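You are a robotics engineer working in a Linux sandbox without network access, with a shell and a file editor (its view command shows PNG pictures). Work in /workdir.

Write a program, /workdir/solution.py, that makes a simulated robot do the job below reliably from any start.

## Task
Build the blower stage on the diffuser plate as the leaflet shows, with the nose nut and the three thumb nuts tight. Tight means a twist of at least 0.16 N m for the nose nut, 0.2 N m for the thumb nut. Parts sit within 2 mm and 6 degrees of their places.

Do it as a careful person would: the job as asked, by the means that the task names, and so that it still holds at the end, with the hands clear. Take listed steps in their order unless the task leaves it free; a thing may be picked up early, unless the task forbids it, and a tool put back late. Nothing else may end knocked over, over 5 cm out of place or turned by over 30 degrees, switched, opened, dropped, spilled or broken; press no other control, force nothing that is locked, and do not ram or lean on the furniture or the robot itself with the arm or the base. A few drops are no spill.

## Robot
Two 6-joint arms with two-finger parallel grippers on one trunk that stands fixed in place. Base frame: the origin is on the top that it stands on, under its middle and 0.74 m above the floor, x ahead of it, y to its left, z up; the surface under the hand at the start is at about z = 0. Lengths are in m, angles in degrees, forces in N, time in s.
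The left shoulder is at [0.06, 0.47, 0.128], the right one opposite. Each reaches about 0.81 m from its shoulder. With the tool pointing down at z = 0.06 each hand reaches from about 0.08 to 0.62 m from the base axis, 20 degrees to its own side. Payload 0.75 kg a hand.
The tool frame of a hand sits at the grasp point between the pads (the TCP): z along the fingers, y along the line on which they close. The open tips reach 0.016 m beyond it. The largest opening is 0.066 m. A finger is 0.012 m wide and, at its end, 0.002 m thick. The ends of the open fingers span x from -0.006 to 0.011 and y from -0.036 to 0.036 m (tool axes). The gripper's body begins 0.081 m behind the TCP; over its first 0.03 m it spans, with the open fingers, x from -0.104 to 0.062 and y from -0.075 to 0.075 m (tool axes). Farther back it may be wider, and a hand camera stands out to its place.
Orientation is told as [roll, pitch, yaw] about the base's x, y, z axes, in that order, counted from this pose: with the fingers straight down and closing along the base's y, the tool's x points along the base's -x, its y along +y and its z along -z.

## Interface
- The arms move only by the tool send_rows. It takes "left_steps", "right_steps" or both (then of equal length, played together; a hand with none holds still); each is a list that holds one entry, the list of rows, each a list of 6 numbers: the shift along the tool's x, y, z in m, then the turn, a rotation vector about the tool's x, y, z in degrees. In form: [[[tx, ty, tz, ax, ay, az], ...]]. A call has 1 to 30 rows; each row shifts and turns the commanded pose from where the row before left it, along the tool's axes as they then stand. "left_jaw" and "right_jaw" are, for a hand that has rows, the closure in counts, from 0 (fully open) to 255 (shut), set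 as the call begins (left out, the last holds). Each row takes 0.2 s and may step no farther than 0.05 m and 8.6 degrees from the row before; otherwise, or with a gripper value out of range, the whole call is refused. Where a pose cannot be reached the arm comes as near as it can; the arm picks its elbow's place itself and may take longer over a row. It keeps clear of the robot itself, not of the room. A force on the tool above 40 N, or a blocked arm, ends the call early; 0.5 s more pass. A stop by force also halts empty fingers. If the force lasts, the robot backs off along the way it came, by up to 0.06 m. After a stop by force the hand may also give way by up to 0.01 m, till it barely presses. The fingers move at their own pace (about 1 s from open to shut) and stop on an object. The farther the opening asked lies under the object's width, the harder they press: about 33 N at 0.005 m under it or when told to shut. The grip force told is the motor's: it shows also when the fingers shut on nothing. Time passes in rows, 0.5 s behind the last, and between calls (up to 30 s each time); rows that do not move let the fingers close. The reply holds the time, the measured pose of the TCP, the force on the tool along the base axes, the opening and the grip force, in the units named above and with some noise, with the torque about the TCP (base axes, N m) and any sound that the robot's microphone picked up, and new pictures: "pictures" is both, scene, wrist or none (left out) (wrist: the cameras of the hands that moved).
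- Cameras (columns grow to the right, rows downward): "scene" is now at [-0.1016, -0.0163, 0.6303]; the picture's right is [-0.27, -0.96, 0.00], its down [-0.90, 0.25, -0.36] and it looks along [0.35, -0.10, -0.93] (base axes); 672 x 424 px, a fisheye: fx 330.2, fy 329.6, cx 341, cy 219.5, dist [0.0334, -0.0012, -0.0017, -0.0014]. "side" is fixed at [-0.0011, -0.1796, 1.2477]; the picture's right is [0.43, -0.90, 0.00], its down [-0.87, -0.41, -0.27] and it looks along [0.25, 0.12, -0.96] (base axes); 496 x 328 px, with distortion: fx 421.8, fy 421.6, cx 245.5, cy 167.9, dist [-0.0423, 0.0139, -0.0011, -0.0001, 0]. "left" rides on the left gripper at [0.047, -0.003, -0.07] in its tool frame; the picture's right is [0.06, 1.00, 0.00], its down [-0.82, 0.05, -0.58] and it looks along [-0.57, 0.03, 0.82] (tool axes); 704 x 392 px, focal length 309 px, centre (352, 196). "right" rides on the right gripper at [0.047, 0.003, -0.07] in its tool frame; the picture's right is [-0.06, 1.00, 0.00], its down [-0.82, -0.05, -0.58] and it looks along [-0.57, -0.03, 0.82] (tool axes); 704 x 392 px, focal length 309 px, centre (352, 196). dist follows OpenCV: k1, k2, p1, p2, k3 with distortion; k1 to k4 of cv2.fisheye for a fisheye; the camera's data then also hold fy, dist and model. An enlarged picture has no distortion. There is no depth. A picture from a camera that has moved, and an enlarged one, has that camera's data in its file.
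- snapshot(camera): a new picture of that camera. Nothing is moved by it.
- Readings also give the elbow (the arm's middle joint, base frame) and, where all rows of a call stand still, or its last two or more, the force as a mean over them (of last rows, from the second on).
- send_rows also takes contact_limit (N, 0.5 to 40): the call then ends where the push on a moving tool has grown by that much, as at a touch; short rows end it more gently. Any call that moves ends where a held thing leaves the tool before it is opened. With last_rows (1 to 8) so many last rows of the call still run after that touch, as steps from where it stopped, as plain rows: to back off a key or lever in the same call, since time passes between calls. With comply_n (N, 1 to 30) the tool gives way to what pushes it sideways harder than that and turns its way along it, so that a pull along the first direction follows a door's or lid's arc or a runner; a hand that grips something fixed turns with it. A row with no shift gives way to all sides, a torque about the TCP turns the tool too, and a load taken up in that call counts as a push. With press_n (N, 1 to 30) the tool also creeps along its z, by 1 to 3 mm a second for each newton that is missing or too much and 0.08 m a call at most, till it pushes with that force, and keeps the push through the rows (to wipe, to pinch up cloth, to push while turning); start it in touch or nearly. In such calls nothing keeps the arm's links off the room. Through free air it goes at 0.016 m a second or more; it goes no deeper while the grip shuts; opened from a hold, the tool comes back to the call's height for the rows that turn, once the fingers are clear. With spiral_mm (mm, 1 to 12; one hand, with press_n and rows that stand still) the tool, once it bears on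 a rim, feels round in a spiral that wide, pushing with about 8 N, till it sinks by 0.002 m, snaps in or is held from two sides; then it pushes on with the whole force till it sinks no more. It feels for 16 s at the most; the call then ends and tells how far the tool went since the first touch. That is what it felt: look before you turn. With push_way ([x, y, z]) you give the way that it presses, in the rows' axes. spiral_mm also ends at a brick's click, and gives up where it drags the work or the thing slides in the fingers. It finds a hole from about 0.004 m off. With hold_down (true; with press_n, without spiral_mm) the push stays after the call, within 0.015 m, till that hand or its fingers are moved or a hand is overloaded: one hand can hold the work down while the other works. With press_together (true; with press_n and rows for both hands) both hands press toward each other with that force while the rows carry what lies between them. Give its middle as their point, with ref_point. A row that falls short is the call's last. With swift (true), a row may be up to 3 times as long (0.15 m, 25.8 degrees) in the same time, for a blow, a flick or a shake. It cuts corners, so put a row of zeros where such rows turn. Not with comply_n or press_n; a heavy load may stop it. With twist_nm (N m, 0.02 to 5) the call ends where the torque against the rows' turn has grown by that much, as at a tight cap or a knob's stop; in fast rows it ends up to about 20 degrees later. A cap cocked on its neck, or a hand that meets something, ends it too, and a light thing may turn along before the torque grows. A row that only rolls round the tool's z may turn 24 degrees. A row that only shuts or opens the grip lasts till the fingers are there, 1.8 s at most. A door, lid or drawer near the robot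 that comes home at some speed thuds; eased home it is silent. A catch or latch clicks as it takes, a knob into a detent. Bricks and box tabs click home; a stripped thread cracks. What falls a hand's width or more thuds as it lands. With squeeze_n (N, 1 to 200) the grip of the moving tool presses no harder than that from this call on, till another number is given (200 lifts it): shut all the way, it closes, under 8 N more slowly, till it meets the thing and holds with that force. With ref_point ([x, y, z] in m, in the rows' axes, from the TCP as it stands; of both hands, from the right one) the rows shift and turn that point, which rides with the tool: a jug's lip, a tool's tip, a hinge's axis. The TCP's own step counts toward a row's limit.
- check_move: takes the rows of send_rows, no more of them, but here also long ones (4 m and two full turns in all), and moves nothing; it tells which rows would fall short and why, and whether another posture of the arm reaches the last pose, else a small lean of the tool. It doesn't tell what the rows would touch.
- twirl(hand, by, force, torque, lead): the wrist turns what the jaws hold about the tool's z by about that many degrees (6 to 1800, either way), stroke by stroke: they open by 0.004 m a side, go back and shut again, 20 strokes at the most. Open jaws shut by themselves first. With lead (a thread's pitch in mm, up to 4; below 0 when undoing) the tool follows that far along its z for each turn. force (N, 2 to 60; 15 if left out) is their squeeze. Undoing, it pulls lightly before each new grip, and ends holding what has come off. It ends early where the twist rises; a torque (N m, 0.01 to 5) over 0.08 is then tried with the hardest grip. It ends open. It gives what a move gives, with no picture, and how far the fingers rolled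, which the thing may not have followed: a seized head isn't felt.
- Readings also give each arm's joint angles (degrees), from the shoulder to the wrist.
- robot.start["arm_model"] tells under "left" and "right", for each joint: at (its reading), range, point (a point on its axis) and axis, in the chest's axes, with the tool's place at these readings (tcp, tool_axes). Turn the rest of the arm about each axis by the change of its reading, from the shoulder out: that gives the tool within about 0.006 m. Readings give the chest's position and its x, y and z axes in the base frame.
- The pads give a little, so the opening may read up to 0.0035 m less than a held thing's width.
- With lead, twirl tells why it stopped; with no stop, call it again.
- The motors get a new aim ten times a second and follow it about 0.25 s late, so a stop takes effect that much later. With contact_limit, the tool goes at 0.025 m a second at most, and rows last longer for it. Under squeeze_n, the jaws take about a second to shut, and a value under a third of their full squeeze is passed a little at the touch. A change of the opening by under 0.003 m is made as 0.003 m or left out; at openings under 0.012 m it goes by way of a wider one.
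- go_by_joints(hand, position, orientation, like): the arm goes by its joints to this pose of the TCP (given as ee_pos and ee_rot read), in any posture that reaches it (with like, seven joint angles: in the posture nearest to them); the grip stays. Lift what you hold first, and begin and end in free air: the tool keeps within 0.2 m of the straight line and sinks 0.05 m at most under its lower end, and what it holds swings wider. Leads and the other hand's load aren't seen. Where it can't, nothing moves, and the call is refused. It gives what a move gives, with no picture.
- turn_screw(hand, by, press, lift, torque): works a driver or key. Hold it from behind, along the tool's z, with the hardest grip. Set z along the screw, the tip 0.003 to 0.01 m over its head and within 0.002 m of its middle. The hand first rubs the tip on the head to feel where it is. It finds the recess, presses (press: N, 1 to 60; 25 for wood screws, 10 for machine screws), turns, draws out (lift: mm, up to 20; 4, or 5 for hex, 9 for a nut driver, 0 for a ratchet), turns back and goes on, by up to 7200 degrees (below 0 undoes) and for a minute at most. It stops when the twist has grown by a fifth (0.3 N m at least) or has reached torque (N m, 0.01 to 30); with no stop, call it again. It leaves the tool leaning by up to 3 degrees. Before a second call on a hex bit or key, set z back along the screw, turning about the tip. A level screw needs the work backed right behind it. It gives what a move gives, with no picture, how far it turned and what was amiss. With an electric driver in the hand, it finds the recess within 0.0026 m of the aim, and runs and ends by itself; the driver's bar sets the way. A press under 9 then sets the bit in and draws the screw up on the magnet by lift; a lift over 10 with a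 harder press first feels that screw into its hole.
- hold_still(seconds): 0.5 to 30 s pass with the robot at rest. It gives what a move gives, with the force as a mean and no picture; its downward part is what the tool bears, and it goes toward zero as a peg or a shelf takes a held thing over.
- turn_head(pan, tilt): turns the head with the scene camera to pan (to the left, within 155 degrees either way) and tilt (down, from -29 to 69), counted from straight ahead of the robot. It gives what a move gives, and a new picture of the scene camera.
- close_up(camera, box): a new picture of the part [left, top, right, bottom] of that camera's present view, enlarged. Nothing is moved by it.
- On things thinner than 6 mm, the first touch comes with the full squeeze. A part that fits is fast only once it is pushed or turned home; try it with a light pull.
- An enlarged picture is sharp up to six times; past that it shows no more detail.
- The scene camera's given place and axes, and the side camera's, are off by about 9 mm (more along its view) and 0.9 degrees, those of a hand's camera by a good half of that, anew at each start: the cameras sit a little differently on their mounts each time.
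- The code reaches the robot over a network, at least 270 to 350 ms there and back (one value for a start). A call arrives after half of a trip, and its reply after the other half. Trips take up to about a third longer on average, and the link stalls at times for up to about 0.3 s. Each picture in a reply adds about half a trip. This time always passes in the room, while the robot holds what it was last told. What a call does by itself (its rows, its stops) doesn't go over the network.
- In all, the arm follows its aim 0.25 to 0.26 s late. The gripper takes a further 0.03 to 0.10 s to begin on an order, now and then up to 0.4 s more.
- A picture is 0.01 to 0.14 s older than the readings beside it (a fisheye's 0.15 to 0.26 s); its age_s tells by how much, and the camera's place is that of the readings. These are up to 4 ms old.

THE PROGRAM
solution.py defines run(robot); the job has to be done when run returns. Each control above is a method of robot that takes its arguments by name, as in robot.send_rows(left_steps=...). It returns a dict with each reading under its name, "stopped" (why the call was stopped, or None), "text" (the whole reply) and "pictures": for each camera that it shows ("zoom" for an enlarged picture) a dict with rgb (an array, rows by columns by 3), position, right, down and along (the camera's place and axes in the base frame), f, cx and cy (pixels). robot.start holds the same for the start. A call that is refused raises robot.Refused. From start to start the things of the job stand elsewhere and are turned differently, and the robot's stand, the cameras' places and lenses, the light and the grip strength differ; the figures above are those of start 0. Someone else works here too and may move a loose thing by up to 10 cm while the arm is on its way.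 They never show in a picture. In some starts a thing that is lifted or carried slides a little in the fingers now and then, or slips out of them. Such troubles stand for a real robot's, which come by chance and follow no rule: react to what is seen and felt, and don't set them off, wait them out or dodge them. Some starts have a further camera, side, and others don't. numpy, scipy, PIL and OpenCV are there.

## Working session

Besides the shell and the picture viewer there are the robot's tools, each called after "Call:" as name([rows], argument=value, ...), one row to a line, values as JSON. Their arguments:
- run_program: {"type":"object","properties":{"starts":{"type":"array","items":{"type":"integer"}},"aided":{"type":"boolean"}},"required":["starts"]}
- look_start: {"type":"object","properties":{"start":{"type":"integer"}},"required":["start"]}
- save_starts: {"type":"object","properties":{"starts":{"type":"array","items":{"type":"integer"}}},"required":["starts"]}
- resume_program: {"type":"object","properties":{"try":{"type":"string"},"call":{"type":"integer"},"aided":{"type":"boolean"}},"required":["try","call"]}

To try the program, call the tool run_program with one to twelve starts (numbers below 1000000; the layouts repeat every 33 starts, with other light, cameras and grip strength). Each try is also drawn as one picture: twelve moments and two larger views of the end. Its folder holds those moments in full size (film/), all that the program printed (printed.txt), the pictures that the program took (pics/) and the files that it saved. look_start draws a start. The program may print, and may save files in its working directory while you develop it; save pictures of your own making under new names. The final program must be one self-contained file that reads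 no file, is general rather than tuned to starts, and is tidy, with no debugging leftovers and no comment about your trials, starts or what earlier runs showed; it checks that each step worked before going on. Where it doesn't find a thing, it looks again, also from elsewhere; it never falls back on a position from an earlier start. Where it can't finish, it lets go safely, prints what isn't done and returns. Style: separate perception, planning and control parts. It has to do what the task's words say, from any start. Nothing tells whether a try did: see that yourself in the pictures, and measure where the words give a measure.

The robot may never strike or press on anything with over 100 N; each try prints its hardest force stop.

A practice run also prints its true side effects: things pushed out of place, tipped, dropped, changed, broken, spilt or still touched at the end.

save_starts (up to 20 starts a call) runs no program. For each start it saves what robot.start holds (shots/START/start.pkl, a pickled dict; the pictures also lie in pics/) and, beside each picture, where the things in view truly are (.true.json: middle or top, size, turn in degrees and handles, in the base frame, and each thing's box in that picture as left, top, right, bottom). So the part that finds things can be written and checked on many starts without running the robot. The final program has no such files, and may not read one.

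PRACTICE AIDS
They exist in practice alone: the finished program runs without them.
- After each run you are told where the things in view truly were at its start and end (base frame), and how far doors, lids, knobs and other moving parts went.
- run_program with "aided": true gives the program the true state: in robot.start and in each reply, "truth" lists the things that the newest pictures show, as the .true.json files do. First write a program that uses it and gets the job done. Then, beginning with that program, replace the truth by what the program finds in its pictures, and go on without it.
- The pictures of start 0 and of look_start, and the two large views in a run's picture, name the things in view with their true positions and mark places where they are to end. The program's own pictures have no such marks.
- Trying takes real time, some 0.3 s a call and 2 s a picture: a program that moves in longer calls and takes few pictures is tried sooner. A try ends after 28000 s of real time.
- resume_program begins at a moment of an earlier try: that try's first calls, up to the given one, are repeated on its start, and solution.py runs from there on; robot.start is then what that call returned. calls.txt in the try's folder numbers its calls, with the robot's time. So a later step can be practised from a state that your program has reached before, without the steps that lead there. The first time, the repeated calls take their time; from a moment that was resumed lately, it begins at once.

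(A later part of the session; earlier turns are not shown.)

Call:
run_program(starts=[126,127,128,129,130,131,132,133,134,135,136,137])

```text
start 126: the program ran to its end; ended at 1759 s after 838 calls; force stops 0; side effects: none; picture: runs/046_start126/film.png
truly, at the start (base frame, m): diffuser vane middle [0.45, 0.237, 0.011], turned 42.0 degrees; diffuser vane middle [0.131, -0.064, 0.011], turned -80.0 degrees; diffuser vane middle [0.226, 0.09, 0.011], turned -129.0 degrees; diffuser vane middle [0.069, -0.093, 0.011], turned 20.0 degrees; diffuser vane middle [0.201, 0.186, 0.011], turned -100.0 degrees; diffuser vane middle [0.192, 0.3, 0.011], turned -170.0 degrees; diffuser vane middle [0.164, 0.047, 0.011], turned -33.0 degrees; diffuser vane middle [0.448, 0.09, 0.011], turned -51.0 degrees; diffuser vane middle [0.47, -0.03, 0.011], turned 46.0 degrees; shaft collar middle [0.308, 0.063, 0.005], turned -132.0 degrees; labyrinth seal middle [0.366, 0.203, 0.006], turned 163.0 degrees; stage impeller middle [0.043, 0.162, 0.023], turned 26.0 degrees; inlet shroud middle [0.39, -0.359, 0.023], turned 2.0 degrees; spacer sleeve middle [0.474, -0.169, 0.008], turned -63.0 degrees; spacer sleeve middle [0.155, -0.007, 0.008], turned -123.0 degrees; nose nut middle [0.347, 0.387, 0.011], turned -68.0 degrees
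truly, at the end (base frame, m): diffuser vane middle [0.323, -0.041, 0.055], turned 135.0 degrees; diffuser vane middle [0.318, -0.16, 0.055], turned -25.0 degrees; diffuser vane middle [0.282, -0.047, 0.055], turned 175.0 degrees; diffuser vane middle [0.358, -0.063, 0.055], turned 95.0 degrees; diffuser vane middle [0.254, -0.077, 0.055], turned -145.0 degrees; diffuser vane middle [0.277, -0.152, 0.055], turned -65.0 degrees; diffuser vane middle [0.354, -0.141, 0.055], turned 15.0 degrees; diffuser vane middle [0.37, -0.102, 0.055], turned 54.0 degrees; shaft collar middle [0.31, -0.1, 0.041], turned -132.0 degrees; stage impeller middle [0.31, -0.1, 0.069], turned -4.0 degrees; inlet shroud middle [0.322, -0.1, 0.089], turned -90.0 degrees; spacer sleeve middle [0.404, -0.101, 0.058], turned 112.0 degrees; nose nut middle [0.31, -0.1, 0.105], turned 70.0 degrees; thumb nut middle [0.404, -0.1, 0.08], turned 122.0 degrees; thumb nut middle [0.263, -0.181, 0.08], turned 8.0 degrees; thumb nut middle [0.263, -0.019, 0.08], turned -167.0 degrees
[]
clock 1759.2 calls 839 pics 174 real 5628 cpu 70 seated 20

start 127: the program ran to its end; ended at 1721 s after 892 calls; force stops 0; side effects: none; picture: runs/046_start127/film.png
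truly, at the start (base frame, m): diffuser vane middle [0.206, -0.053, 0.011], turned -33.0 degrees; diffuser vane middle [0.329, 0.589, 0.011], turned 34.0 degrees; diffuser vane middle [0.121, 0.326, 0.011], turned -151.0 degrees; diffuser vane middle [0.469, 0.321, 0.011], turned 118.0 degrees; diffuser vane middle [0.207, 0.529, 0.011], turned -112.0 degrees; diffuser vane middle [0.289, 0.282, 0.011], turned -152.0 degrees; diffuser vane middle [0.185, 0.239, 0.011], turned 72.0 degrees; diffuser vane middle [0.242, 0.409, 0.011], turned -5.0 degrees; diffuser vane middle [0.433, 0.121, 0.011], turned -132.0 degrees; shaft collar middle [0.156, 0.128, 0.005], turned 2.0 degrees; labyrinth seal middle [0.117, 0.262, 0.006], turned -163.0 degrees; stage impeller middle [0.492, 0.506, 0.023], turned -136.0 degrees; inlet shroud middle [0.392, -0.302, 0.023], turned -114.0 degrees; spacer sleeve middle [0.235, -0.243, 0.008], turned 140.0 degrees; spacer sleeve middle [0.144, -0.351, 0.008], turned 32.0 degrees; spacer sleeve middle [0.47, 0.235, 0.008], turned -125.0 degrees
truly, at the end (base frame, m): diffuser vane middle [0.37, 0.098, 0.055], turned 55.0 degrees; diffuser vane middle [0.254, 0.123, 0.055], turned -145.0 degrees; diffuser vane middle [0.318, 0.04, 0.055], turned -25.0 degrees; diffuser vane middle [0.323, 0.159, 0.055], turned 135.0 degrees; diffuser vane middle [0.278, 0.049, 0.055], turned -65.0 degrees; diffuser vane middle [0.282, 0.154, 0.055], turned 175.0 degrees; diffuser vane middle [0.357, 0.137, 0.055], turned 95.0 degrees; diffuser vane middle [0.354, 0.059, 0.055], turned 15.0 degrees; shaft collar middle [0.31, 0.1, 0.041], turned 90.0 degrees; labyrinth seal middle [0.31, 0.1, 0.038], turned -131.0 degrees; stage impeller middle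 [0.31, 0.1, 0.069], turned 136.0 degrees; inlet shroud middle [0.303, 0.11, 0.089], turned 30.0 degrees; spacer sleeve middle [0.404, 0.1, 0.058], turned -145.0 degrees; spacer sleeve middle [0.263, 0.182, 0.058], turned -92.0 degrees; nose nut middle [0.31, 0.1, 0.105], turned -127.0 degrees; thumb nut middle [0.263, 0.019, 0.08], turned -175.0 degrees
  1551 #805 TROUBLE the left arm was stopped: stopped in row 2 (left hand): the held thing left the tool; the commanded pose is no
[]
clock 1720.8 calls 893 pics 135 real 5921 cpu 68 seated 20

start 128: the program ran to its end; ended at 1572 s after 763 calls; force stops 0; side effects: none; picture: runs/046_start128/film.png
truly, at the start (base frame, m): diffuser vane middle [0.075, -0.086, 0.011], turned 134.0 degrees; diffuser vane middle [0.334, 0.279, 0.011], turned -41.0 degrees; diffuser vane middle [0.405, 0.049, 0.011], turned -176.0 degrees; diffuser vane middle [0.159, -0.086, 0.011], turned 68.0 degrees; diffuser vane middle [0.097, 0.169, 0.011], turned 35.0 degrees; diffuser vane middle [0.088, -0.005, 0.011], turned 147.0 degrees; diffuser vane middle [0.177, 0.02, 0.011], turned -97.0 degrees; diffuser vane middle [0.359, -0.272, 0.011], turned 24.0 degrees; diffuser vane middle [0.345, 0.393, 0.011], turned -99.0 degrees; shaft collar middle [0.251, 0.255, 0.005], turned 2.0 degrees; labyrinth seal middle [0.083, 0.058, 0.006], turned 5.0 degrees; stage impeller middle [0.548, 0.286, 0.023], turned -76.0 degrees; inlet shroud middle [0.492, -0.472, 0.023], turned 153.0 degrees; spacer sleeve middle [0.225, 0.025, 0.008], turned -51.0 degrees; spacer sleeve middle [0.448, -0.102, 0.008], turned 89.0 degrees; spacer sleeve middle [0.299, -0.577, 0.008], turned 145.0 degrees
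truly, at the end (base frame, m): diffuser vane middle [0.355, -0.14, 0.055], turned 15.0 degrees; diffuser vane middle [0.37, -0.102, 0.055], turned 55.0 degrees; diffuser vane middle [0.255, -0.077, 0.055], turned -145.0 degrees; diffuser vane middle [0.318, -0.16, 0.055], turned -25.0 degrees; diffuser vane middle [0.358, -0.063, 0.055], turned 95.0 degrees; diffuser vane middle [0.252, -0.118, 0.055], turned -105.0 degrees; diffuser vane middle [0.278, -0.151, 0.055], turned -65.0 degrees; diffuser vane middle [0.282, -0.046, 0.055], turned 175.0 degrees; shaft collar middle [0.31, -0.1, 0.041], turned -118.0 degrees; labyrinth seal middle [0.31, -0.1, 0.038], turned 35.0 degrees; stage impeller middle [0.31, -0.1, 0.069], turned 130.0 degrees; inlet shroud middle [0.303, -0.112, 0.089], turned 150.0 degrees; spacer sleeve middle [0.263, -0.018, 0.058], turned -22.0 degrees; spacer sleeve middle [0.404, -0.1, 0.058], turned 0.0 degrees; spacer sleeve middle [0.263, -0.182, 0.058], turned -95.0 degrees; nose nut middle [0.31, -0.1, 0.105], turned 109.0 degrees
   217 #75 TROUBLE the diffuser vane is no longer where it was
[]
clock 1571.9 calls 764 pics 127 real 5104 cpu 61 seated 20

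start 129: the program ran to its end; ended at 1535 s after 797 calls; force stops 0; side effects: none; picture: runs/046_start129/film.png
truly, at the start (base frame, m): diffuser vane middle [0.537, 0.347, 0.011], turned 74.0 degrees; diffuser vane middle [0.298, 0.351, 0.011], turned 160.0 degrees; diffuser vane middle [0.098, 0.273, 0.011], turned 95.0 degrees; diffuser vane middle [0.473, -0.034, 0.011], turned 137.0 degrees; diffuser vane middle [0.241, 0.421, 0.011], turned 98.0 degrees; diffuser vane middle [0.06, 0.101, 0.011], turned -90.0 degrees; diffuser vane middle [0.373, 0.022, 0.011], turned -139.0 degrees; diffuser vane middle [0.474, 0.293, 0.011], turned 135.0 degrees; diffuser vane middle [0.346, 0.307, 0.011], turned -95.0 degrees; shaft collar middle [0.293, 0.241, 0.005], turned 41.0 degrees; labyrinth seal middle [0.254, 0.088, 0.006], turned 49.0 degrees; stage impeller middle [0.102, -0.042, 0.023], turned -176.0 degrees; inlet shroud middle [0.381, -0.433, 0.023], turned 74.0 degrees; spacer sleeve middle [0.115, -0.134, 0.008], turned -141.0 degrees; spacer sleeve middle [0.058, -0.245, 0.008], turned -123.0 degrees; nose nut middle [0.34, 0.183, 0.011], turned -165.0 degrees
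truly, at the end (base frame, m): diffuser vane middle [0.354, -0.141, 0.055], turned 15.0 degrees; diffuser vane middle [0.254, -0.076, 0.055], turned -145.0 degrees; diffuser vane middle [0.323, -0.041, 0.055], turned 135.0 degrees; diffuser vane middle [0.319, -0.159, 0.055], turned -25.0 degrees; diffuser vane middle [0.278, -0.151, 0.055], turned -65.0 degrees; diffuser vane middle [0.358, -0.062, 0.055], turned 95.0 degrees; diffuser vane middle [0.371, -0.103, 0.055], turned 55.0 degrees; diffuser vane middle [0.282, -0.046, 0.055], turned 175.0 degrees; shaft collar middle [0.31, -0.1, 0.041], turned -80.0 degrees; labyrinth seal middle [0.31, -0.1, 0.038], turned 19.0 degrees; stage impeller middle [0.31, -0.1, 0.069], turned -118.0 degrees; inlet shroud middle [0.303, -0.112, 0.089], turned 150.0 degrees; spacer sleeve middle [0.263, -0.182, 0.058], turned 69.0 degrees; spacer sleeve middle [0.404, -0.1, 0.058], turned -153.0 degrees; nose nut middle [0.31, -0.1, 0.105], turned 133.0 degrees; thumb nut middle [0.263, -0.018, 0.08], turned 141.0 degrees
[]
clock 1534.6 calls 798 pics 125 real 5098 cpu 65 seated 20

start 130: the program ran to its end; ended at 1750 s after 903 calls; force stops 0; side effects: none; picture: runs/046_start130/film.png
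truly, at the start (base frame, m): diffuser vane middle [0.125, -0.088, 0.011], turned 62.0 degrees; diffuser vane middle [0.188, 0.046, 0.011], turned -169.0 degrees; diffuser vane middle [0.113, 0.323, 0.011], turned 176.0 degrees; diffuser vane middle [0.175, -0.223, 0.011], turned -106.0 degrees; diffuser vane middle [0.303, 0.101, 0.011], turned -134.0 degrees; diffuser vane middle [0.236, 0.324, 0.011], turned -94.0 degrees; diffuser vane middle [0.37, 0.114, 0.011], turned -70.0 degrees; diffuser vane middle [0.531, 0.354, 0.011], turned -111.0 degrees; diffuser vane middle [0.503, 0.002, 0.011], turned 137.0 degrees; shaft collar middle [0.262, 0.192, 0.005], turned 25.0 degrees; labyrinth seal middle [0.338, 0.345, 0.006], turned 135.0 degrees; stage impeller middle [0.469, 0.226, 0.023], turned 91.0 degrees; inlet shroud middle [0.394, -0.433, 0.023], turned 84.0 degrees; spacer sleeve middle [0.206, -0.487, 0.008], turned 28.0 degrees; spacer sleeve middle [0.491, -0.125, 0.008], turned 59.0 degrees; spacer sleeve middle [0.183, -0.025, 0.008], turned 128.0 degrees
truly, at the end (base frame, m): diffuser vane middle [0.323, -0.042, 0.055], turned 135.0 degrees; diffuser vane middle [0.358, -0.063, 0.055], turned 95.0 degrees; diffuser vane middle [0.252, -0.119, 0.055], turned -105.0 degrees; diffuser vane middle [0.318, -0.16, 0.055], turned -25.0 degrees; diffuser vane middle [0.282, -0.046, 0.055], turned 175.0 degrees; diffuser vane middle [0.355, -0.141, 0.055], turned 15.0 degrees; diffuser vane middle [0.254, -0.077, 0.055], turned -145.0 degrees; diffuser vane middle [0.37, -0.103, 0.055], turned 55.0 degrees; shaft collar middle [0.31, -0.1, 0.041], turned 170.0 degrees; labyrinth seal middle [0.31, -0.1, 0.038], turned 16.0 degrees; stage impeller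 middle [0.31, -0.1, 0.069], turned 154.0 degrees; inlet shroud middle [0.303, -0.089, 0.089], turned 30.0 degrees; spacer sleeve middle [0.404, -0.101, 0.058], turned 58.0 degrees; spacer sleeve middle [0.263, -0.182, 0.058], turned -1.0 degrees; spacer sleeve middle [0.263, -0.019, 0.058], turned -172.0 degrees; nose nut middle [0.31, -0.1, 0.105], turned -80.0 degrees
   606 #267 TROUBLE the diffuser vane is no longer where it was
  1404 #707 TROUBLE the right arm was stopped: stopped in row 1 (right hand): the held thing left the tool; the commanded pose is 
[]
clock 1750.2 calls 904 pics 146 real 5814 cpu 97 seated 20

start 131: the program ran to its end; ended at 2029 s after 1143 calls; force stops 1, the hardest at 65 N; side effects: none; picture: runs/046_start131/film.png
truly, at the start (base frame, m): diffuser vane middle [0.13, -0.101, 0.011], turned 147.0 degrees; diffuser vane middle [0.173, 0.104, 0.011], turned 19.0 degrees; diffuser vane middle [0.427, 0.117, 0.011], turned 60.0 degrees; diffuser vane middle [0.455, 0.008, 0.011], turned -68.0 degrees; diffuser vane middle [0.092, 0.19, 0.011], turned 174.0 degrees; diffuser vane middle [0.478, 0.265, 0.011], turned 76.0 degrees; diffuser vane middle [0.274, 0.212, 0.011], turned 118.0 degrees; diffuser vane middle [0.201, 0.366, 0.011], turned 79.0 degrees; diffuser vane middle [0.451, -0.056, 0.011], turned -141.0 degrees; shaft collar middle [0.248, 0.388, 0.005], turned -27.0 degrees; labyrinth seal middle [0.227, 0.507, 0.006], turned 57.0 degrees; stage impeller middle [0.456, 0.372, 0.023], turned -35.0 degrees; inlet shroud middle [0.406, -0.347, 0.023], turned 173.0 degrees; spacer sleeve middle [0.272, -0.519, 0.008], turned -174.0 degrees; spacer sleeve middle [0.163, -0.388, 0.008],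 turned 141.0 degrees; spacer sleeve middle [0.095, -0.033, 0.008], turned 81.0 degrees
truly, at the end (base frame, m): diffuser vane middle [0.282, 0.053, 0.055], turned 175.0 degrees; diffuser vane middle [0.355, -0.04, 0.055], turned 15.0 degrees; diffuser vane middle [0.318, -0.06, 0.055], turned -25.0 degrees; diffuser vane middle [0.253, -0.019, 0.055], turned -105.0 degrees; diffuser vane middle [0.254, 0.023, 0.055], turned -145.0 degrees; diffuser vane middle [0.358, 0.037, 0.055], turned 95.0 degrees; diffuser vane middle [0.278, -0.051, 0.055], turned -65.0 degrees; diffuser vane middle [0.371, -0.002, 0.055], turned 55.0 degrees; stage impeller middle [0.31, 0.0, 0.069], turned -4.0 degrees; inlet shroud middle [0.323, 0.0, 0.089], turned -90.0 degrees; spacer sleeve middle [0.263, -0.081, 0.058], turned 138.0 degrees; spacer sleeve middle [0.405, 0.0, 0.058], turned -67.0 degrees; nose nut middle [0.31, 0.0, 0.105], turned -76.0 degrees; thumb nut middle [0.263, 0.082, 0.08], turned -67.0 degrees; thumb nut middle [0.263, -0.081, 0.08], turned -134.0 degrees; thumb nut middle [0.404, 0.0, 0.08], turned -11.0 degrees
   209 #81 TROUBLE the left arm was stopped: stopped in row 6 (left hand): the held thing left the tool; the commanded pose is now
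   687 #332 TROUBLE the left arm was stopped: stopped in row 5 (left hand): the held thing left the tool; the commanded pose is no
  1746 #961 TROUBLE the right arm was stopped: stopped in row 16 (right hand): the force on the tool passed its limit at 65 N (the
  1786 #979 TROUBLE the right arm was stopped: stopped in row 16 (right hand): the held thing left the tool; the commanded pose is
[]
clock 2029.2 calls 1144 pics 138 real 7254 cpu 79 seated 20

start 132: the program ran to its end; ended at 1501 s after 792 calls; force stops 0; side effects: none; picture: runs/046_start132/film.png
truly, at the start (base frame, m): diffuser vane middle [0.275, 0.259, 0.011], turned 97.0 degrees; diffuser vane middle [0.163, -0.071, 0.011], turned 149.0 degrees; diffuser vane middle [0.205, 0.182, 0.011], turned 92.0 degrees; diffuser vane middle [0.257, 0.444, 0.011], turned -103.0 degrees; diffuser vane middle [0.059, 0.068, 0.011], turned -85.0 degrees; diffuser vane middle [0.218, 0.232, 0.011], turned -6.0 degrees; diffuser vane middle [0.209, 0.397, 0.011], turned 137.0 degrees; diffuser vane middle [0.436, -0.143, 0.011], turned -77.0 degrees; diffuser vane middle [0.086, 0.226, 0.011], turned -164.0 degrees; shaft collar middle [0.102, 0.343, 0.005], turned -175.0 degrees; labyrinth seal middle [0.381, 0.28, 0.006], turned 106.0 degrees; stage impeller middle [0.505, 0.374, 0.023], turned 130.0 degrees; inlet shroud middle [0.397, -0.417, 0.023], turned -137.0 degrees; spacer sleeve middle [0.158, -0.174, 0.008], turned 70.0 degrees; spacer sleeve middle [0.087, -0.3, 0.008], turned -27.0 degrees; spacer sleeve middle [0.45, -0.069, 0.008], turned -170.0 degrees
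truly, at the end (base frame, m): diffuser vane middle [0.37, -0.003, 0.055], turned 55.0 degrees; diffuser vane middle [0.254, 0.022, 0.055], turned -145.0 degrees; diffuser vane middle [0.358, 0.037, 0.055], turned 95.0 degrees; diffuser vane middle [0.277, -0.052, 0.055], turned -65.0 degrees; diffuser vane middle [0.355, -0.041, 0.055], turned 15.0 degrees; diffuser vane middle [0.323, 0.059, 0.055], turned 135.0 degrees; diffuser vane middle [0.253, -0.018, 0.055], turned -105.0 degrees; diffuser vane middle [0.318, -0.06, 0.055], turned -25.0 degrees; diffuser vane middle [0.282, 0.054, 0.055], turned 175.0 degrees; shaft collar middle [0.31, 0.0, 0.041], turned 35.0 degrees; labyrinth seal middle [0.31, 0.0, 0.038], turned 106.0 degrees; stage impeller middle [0.31, 0.0, 0.069], turned 40.0 degrees; inlet shroud middle [0.304, 0.012, 0.089], turned 30.0 degrees; spacer sleeve middle [0.263, 0.082, 0.058], turned 33.0 degrees; spacer sleeve middle [0.404, 0.0, 0.058], turned -171.0 degrees; nose nut middle [0.31, 0.0, 0.105], turned 166.0 degrees
[]
clock 1500.7 calls 793 pics 125 real 5085 cpu 65 seated 20

start 133: the program ran to its end; ended at 1942 s after 898 calls; force stops 0; side effects: none; picture: runs/046_start133/film.png
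truly, at the start (base frame, m): diffuser vane middle [0.159, 0.129, 0.011], turned 115.0 degrees; diffuser vane middle [0.39, 0.185, 0.011], turned 157.0 degrees; diffuser vane middle [0.203, -0.273, 0.011], turned -135.0 degrees; diffuser vane middle [0.335, -0.288, 0.011], turned 170.0 degrees; diffuser vane middle [0.138, 0.359, 0.011], turned 85.0 degrees; diffuser vane middle [0.451, -0.113, 0.011], turned 93.0 degrees; diffuser vane middle [0.253, 0.426, 0.011], turned 24.0 degrees; diffuser vane middle [0.097, 0.123, 0.011], turned -132.0 degrees; diffuser vane middle [0.352, 0.022, 0.011], turned -1.0 degrees; shaft collar middle [0.193, 0.188, 0.005], turned 50.0 degrees; labyrinth seal middle [0.368, 0.1, 0.006], turned 41.0 degrees; stage impeller middle [0.436, 0.283, 0.023], turned -126.0 degrees; inlet shroud middle [0.441, -0.496, 0.023], turned 102.0 degrees; spacer sleeve middle [0.152, -0.38, 0.008], turned -77.0 degrees; spacer sleeve middle [0.268, -0.399, 0.008], turned -30.0 degrees; spacer sleeve middle [0.384, -0.234, 0.008], turned -124.0 degrees
truly, at the end (base frame, m): diffuser vane middle [0.355, -0.141, 0.055], turned 15.0 degrees; diffuser vane middle [0.254, -0.077, 0.055], turned -144.0 degrees; diffuser vane middle [0.323, -0.041, 0.055], turned 135.0 degrees; diffuser vane middle [0.358, -0.063, 0.055], turned 95.0 degrees; diffuser vane middle [0.252, -0.118, 0.055], turned -105.0 degrees; diffuser vane middle [0.318, -0.16, 0.055], turned -25.0 degrees; diffuser vane middle [0.282, -0.046, 0.055], turned 175.0 degrees; diffuser vane middle [0.37, -0.102, 0.055], turned 55.0 degrees; diffuser vane middle [0.277, -0.151, 0.055], turned -65.0 degrees; shaft collar middle [0.31, -0.1, 0.041], turned -160.0 degrees; labyrinth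 seal middle [0.31, -0.1, 0.038], turned 131.0 degrees; stage impeller middle [0.31, -0.1, 0.069], turned -72.0 degrees; inlet shroud middle [0.303, -0.089, 0.089], turned 30.0 degrees; spacer sleeve middle [0.404, -0.1, 0.058], turned -136.0 degrees; spacer sleeve middle [0.263, -0.019, 0.058], turned -90.0 degrees; spacer sleeve middle [0.263, -0.182, 0.058], turned -163.0 degrees
   485 #132 TROUBLE the diffuser vane is no longer where it was
   686 #238 TROUBLE the right arm was stopped: stopped in row 5 (right hand): the held thing left the tool; the commanded pose is 
  1047 #422 TROUBLE the left arm was stopped: stopped in row 2 (left hand): the held thing left the tool; the commanded pose is no
[]
clock 1941.8 calls 899 pics 174 real 6289 cpu 92 seated 20

start 134: the program ran to its end; ended at 1427 s after 760 calls; force stops 0; side effects: none; picture: runs/046_start134/film.png
truly, at the start (base frame, m): diffuser vane middle [0.338, 0.149, 0.011], turned 3.0 degrees; diffuser vane middle [0.258, 0.164, 0.011], turned -100.0 degrees; diffuser vane middle [0.345, 0.228, 0.011], turned -121.0 degrees; diffuser vane middle [0.413, 0.145, 0.011], turned -133.0 degrees; diffuser vane middle [0.291, 0.224, 0.011], turned -77.0 degrees; diffuser vane middle [0.389, 0.091, 0.011], turned 25.0 degrees; diffuser vane middle [0.393, -0.202, 0.011], turned -133.0 degrees; diffuser vane middle [0.409, 0.299, 0.011], turned 44.0 degrees; diffuser vane middle [0.332, 0.095, 0.011], turned -75.0 degrees; shaft collar middle [0.454, 0.049, 0.005], turned -56.0 degrees; labyrinth seal middle [0.147, 0.19, 0.006], turned -13.0 degrees; stage impeller middle [0.048, 0.256, 0.023], turned 125.0 degrees; inlet shroud middle [0.402, -0.495, 0.023], turned 163.0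 degrees; spacer sleeve middle [0.168, -0.365, 0.008], turned -12.0 degrees; spacer sleeve middle [0.128, -0.013, 0.008], turned 177.0 degrees; spacer sleeve middle [0.255, -0.186, 0.008], turned -178.0 degrees
truly, at the end (base frame, m): diffuser vane middle [0.37, -0.052, 0.055], turned 55.0 degrees; diffuser vane middle [0.254, -0.027, 0.055], turned -145.0 degrees; diffuser vane middle [0.252, -0.068, 0.055], turned -105.0 degrees; diffuser vane middle [0.323, 0.009, 0.055], turned 135.0 degrees; diffuser vane middle [0.282, 0.004, 0.055], turned 175.0 degrees; diffuser vane middle [0.358, -0.013, 0.055], turned 95.0 degrees; diffuser vane middle [0.318, -0.11, 0.055], turned -25.0 degrees; diffuser vane middle [0.355, -0.091, 0.055], turned 15.0 degrees; diffuser vane middle [0.278, -0.101, 0.055], turned -65.0 degrees; shaft collar middle [0.31, -0.05, 0.041], turned -87.0 degrees; labyrinth seal middle [0.31, -0.05, 0.038], turned -72.0 degrees; stage impeller middle [0.31, -0.05, 0.069], turned 125.0 degrees; inlet shroud middle [0.323, -0.051, 0.089], turned -90.0 degrees; spacer sleeve middle [0.404, -0.05, 0.058], turned 108.0 degrees; spacer sleeve middle [0.263, 0.031, 0.058], turned 146.0 degrees; spacer sleeve middle [0.263, -0.132, 0.058], turned 152.0 degrees
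[]
clock 1426.9 calls 761 pics 119 real 4888 cpu 58 seated 20

start 135: the program ran to its end; ended at 1550 s after 779 calls; force stops 0; side effects: none; picture: runs/046_start135/film.png
truly, at the start (base frame, m): diffuser vane middle [0.266, 0.074, 0.011], turned -162.0 degrees; diffuser vane middle [0.393, 0.142, 0.011], turned -87.0 degrees; diffuser vane middle [0.208, 0.246, 0.011], turned -172.0 degrees; diffuser vane middle [0.202, 0.325, 0.011], turned 105.0 degrees; diffuser vane middle [0.382, 0.427, 0.011], turned -94.0 degrees; diffuser vane middle [0.222, 0.164, 0.011], turned -26.0 degrees; diffuser vane middle [0.427, -0.177, 0.011], turned -106.0 degrees; diffuser vane middle [0.48, -0.184, 0.011], turned 28.0 degrees; diffuser vane middle [0.356, 0.055, 0.011], turned 119.0 degrees; shaft collar middle [0.092, 0.193, 0.005], turned -122.0 degrees; labyrinth seal middle [0.199, 0.093, 0.006], turned 163.0 degrees; stage impeller middle [0.363, 0.275, 0.023], turned -138.0 degrees; inlet shroud middle [0.379, -0.491, 0.023], turned 136.0 degrees; spacer sleeve middle [0.477, -0.085, 0.008], turned 125.0 degrees; spacer sleeve middle [0.329, -0.304, 0.008], turned -118.0 degrees; spacer sleeve middle [0.123, -0.283, 0.008], turned -138.0 degrees
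truly, at the end (base frame, m): diffuser vane middle [0.282, -0.046, 0.055], turned 175.0 degrees; diffuser vane middle [0.254, -0.077, 0.055], turned -145.0 degrees; diffuser vane middle [0.278, -0.152, 0.055], turned -65.0 degrees; diffuser vane middle [0.371, -0.103, 0.055], turned 55.0 degrees; diffuser vane middle [0.358, -0.063, 0.055], turned 95.0 degrees; diffuser vane middle [0.252, -0.118, 0.055], turned -105.0 degrees; diffuser vane middle [0.354, -0.14, 0.055], turned 15.0 degrees; diffuser vane middle [0.318, -0.16, 0.055], turned -25.0 degrees; diffuser vane middle [0.323, -0.041, 0.055], turned 135.0 degrees; shaft collar middle [0.31, -0.099, 0.041], turned 30.0 degrees; labyrinth seal middle [0.31, -0.1, 0.038], turned 132.0 degrees; stage impeller middle [0.31, -0.1, 0.069], turned -76.0 degrees; inlet shroud middle [0.322, -0.1, 0.089], turned -90.0 degrees; spacer sleeve middle [0.404, -0.1, 0.058], turned 102.0 degrees; nose nut middle [0.31, -0.1, 0.105], turned 175.0 degrees; thumb nut middle [0.263, -0.018, 0.08], turned -36.0 degrees
[]
clock 1550.1 calls 780 pics 122 real 5120 cpu 65 seated 20

start 136: the program ran to its end; ended at 1505 s after 778 calls; force stops 0; side effects: none; picture: runs/046_start136/film.png
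truly, at the start (base frame, m): diffuser vane middle [0.252, -0.163, 0.011], turned -135.0 degrees; diffuser vane middle [0.222, 0.499, 0.011], turned 141.0 degrees; diffuser vane middle [0.472, 0.165, 0.011], turned 145.0 degrees; diffuser vane middle [0.34, 0.261, 0.011], turned -180.0 degrees; diffuser vane middle [0.162, 0.039, 0.011], turned -72.0 degrees; diffuser vane middle [0.508, 0.295, 0.011], turned -109.0 degrees; diffuser vane middle [0.485, 0.062, 0.011], turned 119.0 degrees; diffuser vane middle [0.267, 0.395, 0.011], turned -61.0 degrees; diffuser vane middle [0.279, 0.327, 0.011], turned -132.0 degrees; shaft collar middle [0.284, 0.191, 0.005], turned 167.0 degrees; labyrinth seal middle [0.108, 0.321, 0.006], turned -73.0 degrees; stage impeller middle [0.433, 0.485, 0.023], turned 119.0 degrees; inlet shroud middle [0.467, -0.405, 0.023], turned -112.0 degrees; spacer sleeve middle [0.308, 0.137, 0.008], turned -116.0 degrees; spacer sleeve middle [0.185, -0.242, 0.008], turned -112.0 degrees; spacer sleeve middle [0.269, -0.209, 0.008], turned 34.0 degrees
truly, at the end (base frame, m): diffuser vane middle [0.278, -0.051, 0.055], turned -65.0 degrees; diffuser vane middle [0.355, -0.04, 0.055], turned 15.0 degrees; diffuser vane middle [0.282, 0.054, 0.055], turned 175.0 degrees; diffuser vane middle [0.323, 0.059, 0.055], turned 135.0 degrees; diffuser vane middle [0.318, -0.06, 0.055], turned -25.0 degrees; diffuser vane middle [0.253, -0.018, 0.055], turned -105.0 degrees; diffuser vane middle [0.254, 0.023, 0.055], turned -145.0 degrees; diffuser vane middle [0.358, 0.037, 0.055], turned 95.0 degrees; shaft collar middle [0.31, 0.0, 0.041], turned 105.0 degrees; labyrinth seal middle [0.31, 0.0, 0.038], turned -15.0 degrees; stage impeller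 middle [0.31, 0.0, 0.069], turned 89.0 degrees; inlet shroud middle [0.323, -0.001, 0.089], turned -90.0 degrees; spacer sleeve middle [0.263, 0.082, 0.058], turned -86.0 degrees; spacer sleeve middle [0.404, 0.0, 0.058], turned 157.0 degrees; spacer sleeve middle [0.263, -0.082, 0.058], turned -86.0 degrees; nose nut middle [0.31, 0.0, 0.105], turned 142.0 degrees
[]
clock 1505.3 calls 779 pics 121 real 5145 cpu 55 seated 20

start 137: the program ran to its end; ended at 1563 s after 814 calls; force stops 0; side effects: none; picture: runs/046_start137/film.png
truly, at the start (base frame, m): diffuser vane middle [0.05, 0.079, 0.011], turned -171.0 degrees; diffuser vane middle [0.443, 0.332, 0.011], turned -179.0 degrees; diffuser vane middle [0.308, 0.207, 0.011], turned -105.0 degrees; diffuser vane middle [0.35, 0.121, 0.011], turned 133.0 degrees; diffuser vane middle [0.584, 0.422, 0.011], turned -55.0 degrees; diffuser vane middle [0.261, 0.208, 0.011], turned 150.0 degrees; diffuser vane middle [0.332, 0.27, 0.011], turned -32.0 degrees; diffuser vane middle [0.494, 0.094, 0.011], turned -45.0 degrees; diffuser vane middle [0.313, 0.325, 0.011], turned 59.0 degrees; shaft collar middle [0.089, -0.051, 0.005], turned -40.0 degrees; labyrinth seal middle [0.374, 0.19, 0.006], turned 111.0 degrees; stage impeller middle [0.472, 0.247, 0.023], turned -74.0 degrees; inlet shroud middle [0.478, -0.374, 0.023], turned 163.0 degrees; spacer sleeve middle [0.147, -0.232, 0.008], turned 96.0 degrees; spacer sleeve middle [0.266, -0.453, 0.008], turned -171.0 degrees; nose nut middle [0.106, 0.036, 0.011], turned -170.0 degrees
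truly, at the end (base frame, m): diffuser vane middle [0.318, -0.06, 0.055], turned -25.0 degrees; diffuser vane middle [0.278, -0.05, 0.055], turned -65.0 degrees; diffuser vane middle [0.282, 0.054, 0.055], turned 175.0 degrees; diffuser vane middle [0.253, -0.019, 0.055], turned -105.0 degrees; diffuser vane middle [0.355, -0.04, 0.055], turned 15.0 degrees; diffuser vane middle [0.254, 0.023, 0.055], turned -145.0 degrees; diffuser vane middle [0.357, 0.037, 0.055], turned 95.0 degrees; diffuser vane middle [0.371, -0.003, 0.055], turned 55.0 degrees; shaft collar middle [0.31, 0.0, 0.041], turned 137.0 degrees; labyrinth seal middle [0.31, 0.0, 0.038], turned 142.0 degrees; stage impeller middle [0.31, 0.0, 0.069], turned -12.0 degrees; inlet shroud middle [0.323, -0.001, 0.089], turned -90.0 degrees; spacer sleeve middle [0.404, 0.0, 0.058], turned 5.0 degrees; spacer sleeve middle [0.263, 0.082, 0.058], turned 159.0 degrees; nose nut middle [0.31, 0.0, 0.105], turned -161.0 degrees; thumb nut middle [0.404, 0.0, 0.08], turned -130.0 degrees
   537 #271 TROUBLE the diffuser vane lies otherwise than it seemed
[]
clock 1562.5 calls 815 pics 134 real 5049 cpu 75 seated 20
```

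```bash
cd /workdir; awk '/MOVE.*thumb/{f=1} f' runs/046_start131/lines.txt | cut -c1-330 | sed -n 14,110p; grep -n "lies otherwise" -B6 -A6 runs/046_start137/lines.txt | cut -c1-200
```

```text
 r 1369 #734 z76.6 y-0.1 tilt1.5 el89 op25.0 20.0N 154:0.05:1.4
 r 1377 #738 z76.0 y0.4 tilt1.6 el89 op25.0 20.0N -139:0.07:2.0 -124:0.06:2.0 -109:0.01:2.2 -93:0.06:2.2 -78:0.01:2.3 -62:0.02:2.1 -47:0.05:2.0 -32:0.03:1.8 -16:0.02:1.6 -1:0.02:1.5 14:0.02:1.5 29:0.02:1.3 45:0.05:1.2 60:0.01:1.0 75:-0.00:0.9 91:0.04:0.7 106:0.07:0.6 121:0.24:0.4 126:0.16:0.3 131:0.11:0.5 136:0.17:0.1 141:0.25:-
 r 1410 #762 z76.8 y0.5 tilt2.0 el89 op24.8 20.6N -149:0.22:2.4 -144:0.19:2.5 -139:0.14:2.6 -134:0.16:2.7 -129:0.24:2.6 -124:0.19:2.7 -119:0.17:2.3 -114:0.10:2.6 -108:0.15:3.5 -103:0.22:4.1 -97:0.20:4.8 -92:0.19:4.9 -87:0.14:4.6 -82:0.24:4.3 -77:0.26:4.2 -72:0.16:3.4 -67:0.12:2.6 -62:0.16:1.7 -58:0.19:1.4 -53:0.17:1.1 -48:0.13:0
r 1446 #790 z76.6 y0.4 tilt2.0 el89 op24.8 20.1N -149:0.14:1.4 -145:0.25:1.5 -139:0.16:2.0 -134:0.13:2.2 -129:0.22:2.4 -124:0.26:3.2
  1455 #797   seated 0.7 [-0.4  0.   0.1 -0.   0.  -0. ] v 124
  1455 #797 MOVE 27 thumb nut right lean 0 spin 30 w 26 from [  14. -183.] to [-154.   87.    0.] cost 4.0
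  1464 #799   confirm [0.59, 0.29, 0.32] [0.1 0.4 0.1 0.  0.  0. ] v 125
  1471 #805   picked 25.0 6.4 elbow 106
  1486 #813   sink [-107.6  169.9  -44.2] -> [-107.4  170.5  -51.   155.8  -89.8    0. ] aim -52.1
  1490 #815 MOVE 28 thumb nut left lean 0 spin 120 w 26 from [-153.   86.] to [-47.  81.  72.] cost 0.0
  1505 #818   confirm [0.63, 0.27, 0.38] [-0.7  0.4  0.3  0.   0.   0. ] v 126
  1512 #824   picked 25.0 3.9 elbow 103
  1522 #826   sight False False False
  1522 #827   held 0.8 [ 0.1  0.2  0.2 -0.3 -0.2 -0.1] v 128
  1531 #834   sink [0.  0.3 6.4] -> [-0.2 -0.1 -2.8 -0.3  0.   0.3] aim -5.5
  1538 #835   spiral [-0.4 -0.5 -7.9  0.   0.6  0.1]
  1538 #835   sink [-0.4 -0.5 -7.9] -> [-0.4 -0.5 -7.9  0.   0.6  0.1] aim -6.5
  1538 #836   held 0.78 [-0.   0.1  0.   0.1 -0.  -0. ] v 129
  1540 #837   sink [-0.4 -0.5 -7.8] -> [ -0.3  -0.4 -11.2   0.3   0.8   0. ] aim -15.5
r 1544 #838 z80.8 y-0.5 tilt1.2 el88 op25.0 20.2N 154:0.03:1.4
   1547 #841   fast True [97.2, 97.1, 97.1, 97.1]
 r 1558 #845 z81.6 y-0.3 tilt1.2 el88 op24.8 19.5N 154:0.03:1.5
 r 1568 #849 z79.8 y-0.5 tilt1.9 el87 op24.8 19.9N 154:0.06:1.3
 r 1577 #851 z78.5 y-0.5 tilt1.9 el87 op24.8 20.5N 154:0.06:1.3
 r 1586 #854 z77.5 y-0.4 tilt2.0 el87 op24.8 20.2N 154:0.08:1.1
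 r 1596 #857 z80.1 y-0.5 tilt2.2 el87 op25.0 19.9N 154:0.01:1.2
 r 1614 #870 z76.4 y-0.2 tilt0.4 el90 op25.0 20.1N -140:0.07:1.4 -125:0.04:1.3 -109:0.05:1.4 -94:0.09:1.5 -79:0.04:1.4 -63:0.06:1.4 -48:0.05:1.6 -32:0.03:1.5 -17:0.01:1.6 -2:0.05:1.5 14:0.04:1.4 29:-0.02:1.5 44:0.05:1.7 59:0.09:1.7 75:0.03:1.6 90:0.10:1.4 95:0.07:1.4 100:0.06:1.3 106:0.07:1.3 111:0.08:1.3 117:0.09:1.3 122:0.10:1
r 1651 #898 z77.7 y-0.2 tilt0.2 el90 op24.8 19.8N -149:0.14:1.7 -145:0.21:2.0 -139:0.19:2.1 -134:0.22:2.4 -129:0.18:2.5 -124:0.13:2.7 -118:0.20:3.0 -113:0.26:3.3 -108:0.21:3.6 -103:0.16:3.6 -98:0.16:3.6 -94:0.28:3.6 -89:0.20:3.6 -84:0.24:4.0 -79:0.14:3.6 -74:0.15:2.7 -69:0.20:2.2 -65:0.21:1.9 -60:0.14:1.3 -55:0.07:0.7 -50:0.20:-
  1680 #921   seated 0.73 [ 0.1 -0.1 -0.  -0.  -0.   0. ] v 130
  1680 #921 MOVE 29 thumb nut right lean 0 spin 60 w 26 from [ -84. -170.] to [94.  0. 72.] cost 6.1
  1691 #924   confirm [0.63, 0.3, 0.37] [0.4 0.1 0.1 0.  0.  0. ] v 131
  1700 #931   picked 25.0 5.3 elbow 116
  1708 #933   sight True [ 0.2  0.2 -0.1] [ 0.2  0.1 -0.1]
  1708 #934   held 0.8 [ 0.2 -0.2  0.  -0.3  0.4 -0.1] v 133
  1725 #949   sink [-0.6  0.4 12.7] -> [-0.9  1.8  0.3 -0.   0.3 -0. ] aim -5.5
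  1731 #950   spiral [ 0.3  0.  -9.9  0.3  0.1  0.1]
  1731 #950   sink [ 0.3  0.  -9.9] -> [ 0.3  0.  -9.9  0.3  0.1  0.1] aim -6.5
  1731 #951   held 0.76 [ 0.3  0.7 -0.7  3.9 -1.4  0.1] v 134
  1740 #958   sink [  0.6   0.7 -10.6] -> [  0.2   0.3 -20.4   4.7  -1.4   0.1] aim -15.5
  1746 #961 TROUBLE the right arm was stopped: stopped in row 16 (right hand): the force on the tool passed its limit at 65 N (the readings are from after the stop); the commanded pose is now the measured one
   1755 #965   seated 0.72 [ 0.2  0.1  0.2  0.1 -0.   0. ] v 135
 r 1770 #970 z81.0 y-0.0 tilt5.4 el40 op25.0 19.9N 154:0.02:-1.3['stops so far: 1, the hardest at 65 N']
  1786 #979 TROUBLE the right arm was stopped: stopped in row 16 (right hand): the held thing left the tool; the commanded pose is now the measured one
   1795 #983   seated 0.75 [-0.1 -0.2  0.5  0.1 -0.   0. ] v 136
 r 1812 #990 z81.5 y-0.0 tilt5.3 el40 op25.0 19.7N 154:0.05:0.4['stops so far: 1, the hardest at 65 N']
 r 1822 #993 z75.6 y-0.1 tilt4.5 el39 op24.8 19.5N 154:0.02:-0.1['stops so far: 1, the hardest at 65 N']
 r 1837 #1001 z79.3 y0.3 tilt5.1 el40 op25.0 19.8N 154:0.02:-0.7['stops so far: 1, the hardest at 65 N']
 r 1848 #1007 z77.1 y0.9 tilt4.6 el40 op25.0 20.1N -139:0.06:3.0['stops so far: 1, the hardest at 65 N'] -124:0.08:3.5['stops so far: 1, the hardest at 65 N'] -109:0.07:3.6['stops so far: 1, the hardest at 65 N'] -93:0.07:4.0['stops so far: 1, the hardest at 65 N'] -78:0.11:4.2['stops so far: 1, the hardest at 65 N'] -73:0.08:4.
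 r 1885 #1035 z79.3 y0.6 tilt4.8 el41 op25.0 19.7N -149:0.03:3.1['stops so far: 1, the hardest at 65 N'] -144:0.08:3.2['stops so far: 1, the hardest at 65 N'] -139:0.06:3.4['stops so far: 1, the hardest at 65 N'] -133:0.06:3.5['stops so far: 1, the hardest at 65 N'] -128:0.09:3.6['stops so far: 1, the hardest at 65 N'] -122:0.12
 r 1934 #1073 z78.5 y0.7 tilt5.0 el41 op25.0 20.3N -139:0.09:3.0['stops so far: 1, the hardest at 65 N'] -134:0.10:3.1['stops so far: 1, the hardest at 65 N'] -128:0.09:3.4['stops so far: 1, the hardest at 65 N'] -123:0.07:3.6['stops so far: 1, the hardest at 65 N'] -117:0.05:3.5['stops so far: 1, the hardest at 65 N'] -112:0.08
 r 1964 #1096 z75.4 y0.5 tilt4.1 el40 op24.8 19.3N -150:0.20:3.1['stops so far: 1, the hardest at 65 N'] -145:0.19:3.0['stops so far: 1, the hardest at 65 N'] -140:0.18:2.8['stops so far: 1, the hardest at 65 N'] -135:0.10:2.2['stops so far: 1, the hardest at 65 N'] -129:0.13:2.7['stops so far: 1, the hardest at 65 N'] -124:0.22
 r 1987 #1115 z75.9 y0.8 tilt4.8 el41 op25.0 20.3N -149:0.19:2.6['stops so far: 1, the hardest at 65 N'] -144:0.23:2.9['stops so far: 1, the hardest at 65 N'] -139:0.16:3.1['stops so far: 1, the hardest at 65 N'] -134:0.17:3.5['stops so far: 1, the hardest at 65 N'] -129:0.18:3.9['stops so far: 1, the hardest at 65 N'] -125:0.28
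r 2001 #1126 z77.8 y0.7 tilt5.0 el41 op25.0 19.7N -149:0.14:2.1['stops so far: 1, the hardest at 65 N'] -145:0.23:2.0['stops so far: 1, the hardest at 65 N'] -140:0.22:2.3['stops so far: 1, the hardest at 65 N'] -135:0.17:2.5['stops so far: 1, the hardest at 65 N'] -129:0.12:3.2['stops so far: 1, the hardest at 65 N'] -124:0.24:
  2023 #1142   seated 0.69 [-0.2 -0.   0.   0.  -0.   0. ] v 137
94-   510 #258   sight True [ 0.  -0.1 -0.1] [ 0.1 -0.  -0. ]
95-   510 #259   held 0.85 [ 0.2  0.3  1.1  0.2 -0.1 -0.1] v 74
96-   517 #264   sink [-0.3  0.6  5.4] -> [-0.2 -0.9 -5.   0.3  0.6 -0. ] aim -5.5
97-   519 #266   sink [-0.2 -0.9 -5. ] -> [-0.1 -0.8 -5.3  0.2  0.6 -0.1] aim -9.0
98-   522 #268   seated 0.82 [-0.1 -0.2 -0.   0.  -0.  -0. ] v 75
99-   522 #268 MOVE 11 diffuser vane left lean -19 spin 0 w 10 from [ 40. 122.] to [-143. -126.    0.] cost 10.7
100:   537 #271 TROUBLE the diffuser vane lies otherwise than it seemed
101-   540 #273 MOVE 12 diffuser vane left lean -12 spin 180 w 10 from [ 40. 121.] to [-158.  -50.    0.] cost 32.5
102-   550 #275   confirm [0.67, 0.27, 0.28] [-0.3  0.1 -0.  -0.   0.  -0.7] v 77
103-   557 #281   picked 10.6 13.4 elbow 102
104-   565 #285   sink [-158.4  -51.4  -10.3] -> [-159.4  -49.9  -22.2   91.2  143.1   -9. ] aim -24.4
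105-   568 #287 MOVE 13 diffuser vane left lean 0 spin 90 w 38 from [-157.  -48.] to [-58. -18.  44.] cost 3.0
106-   575 #290   id grey 2.2 [-185.  100.] None v 78
```

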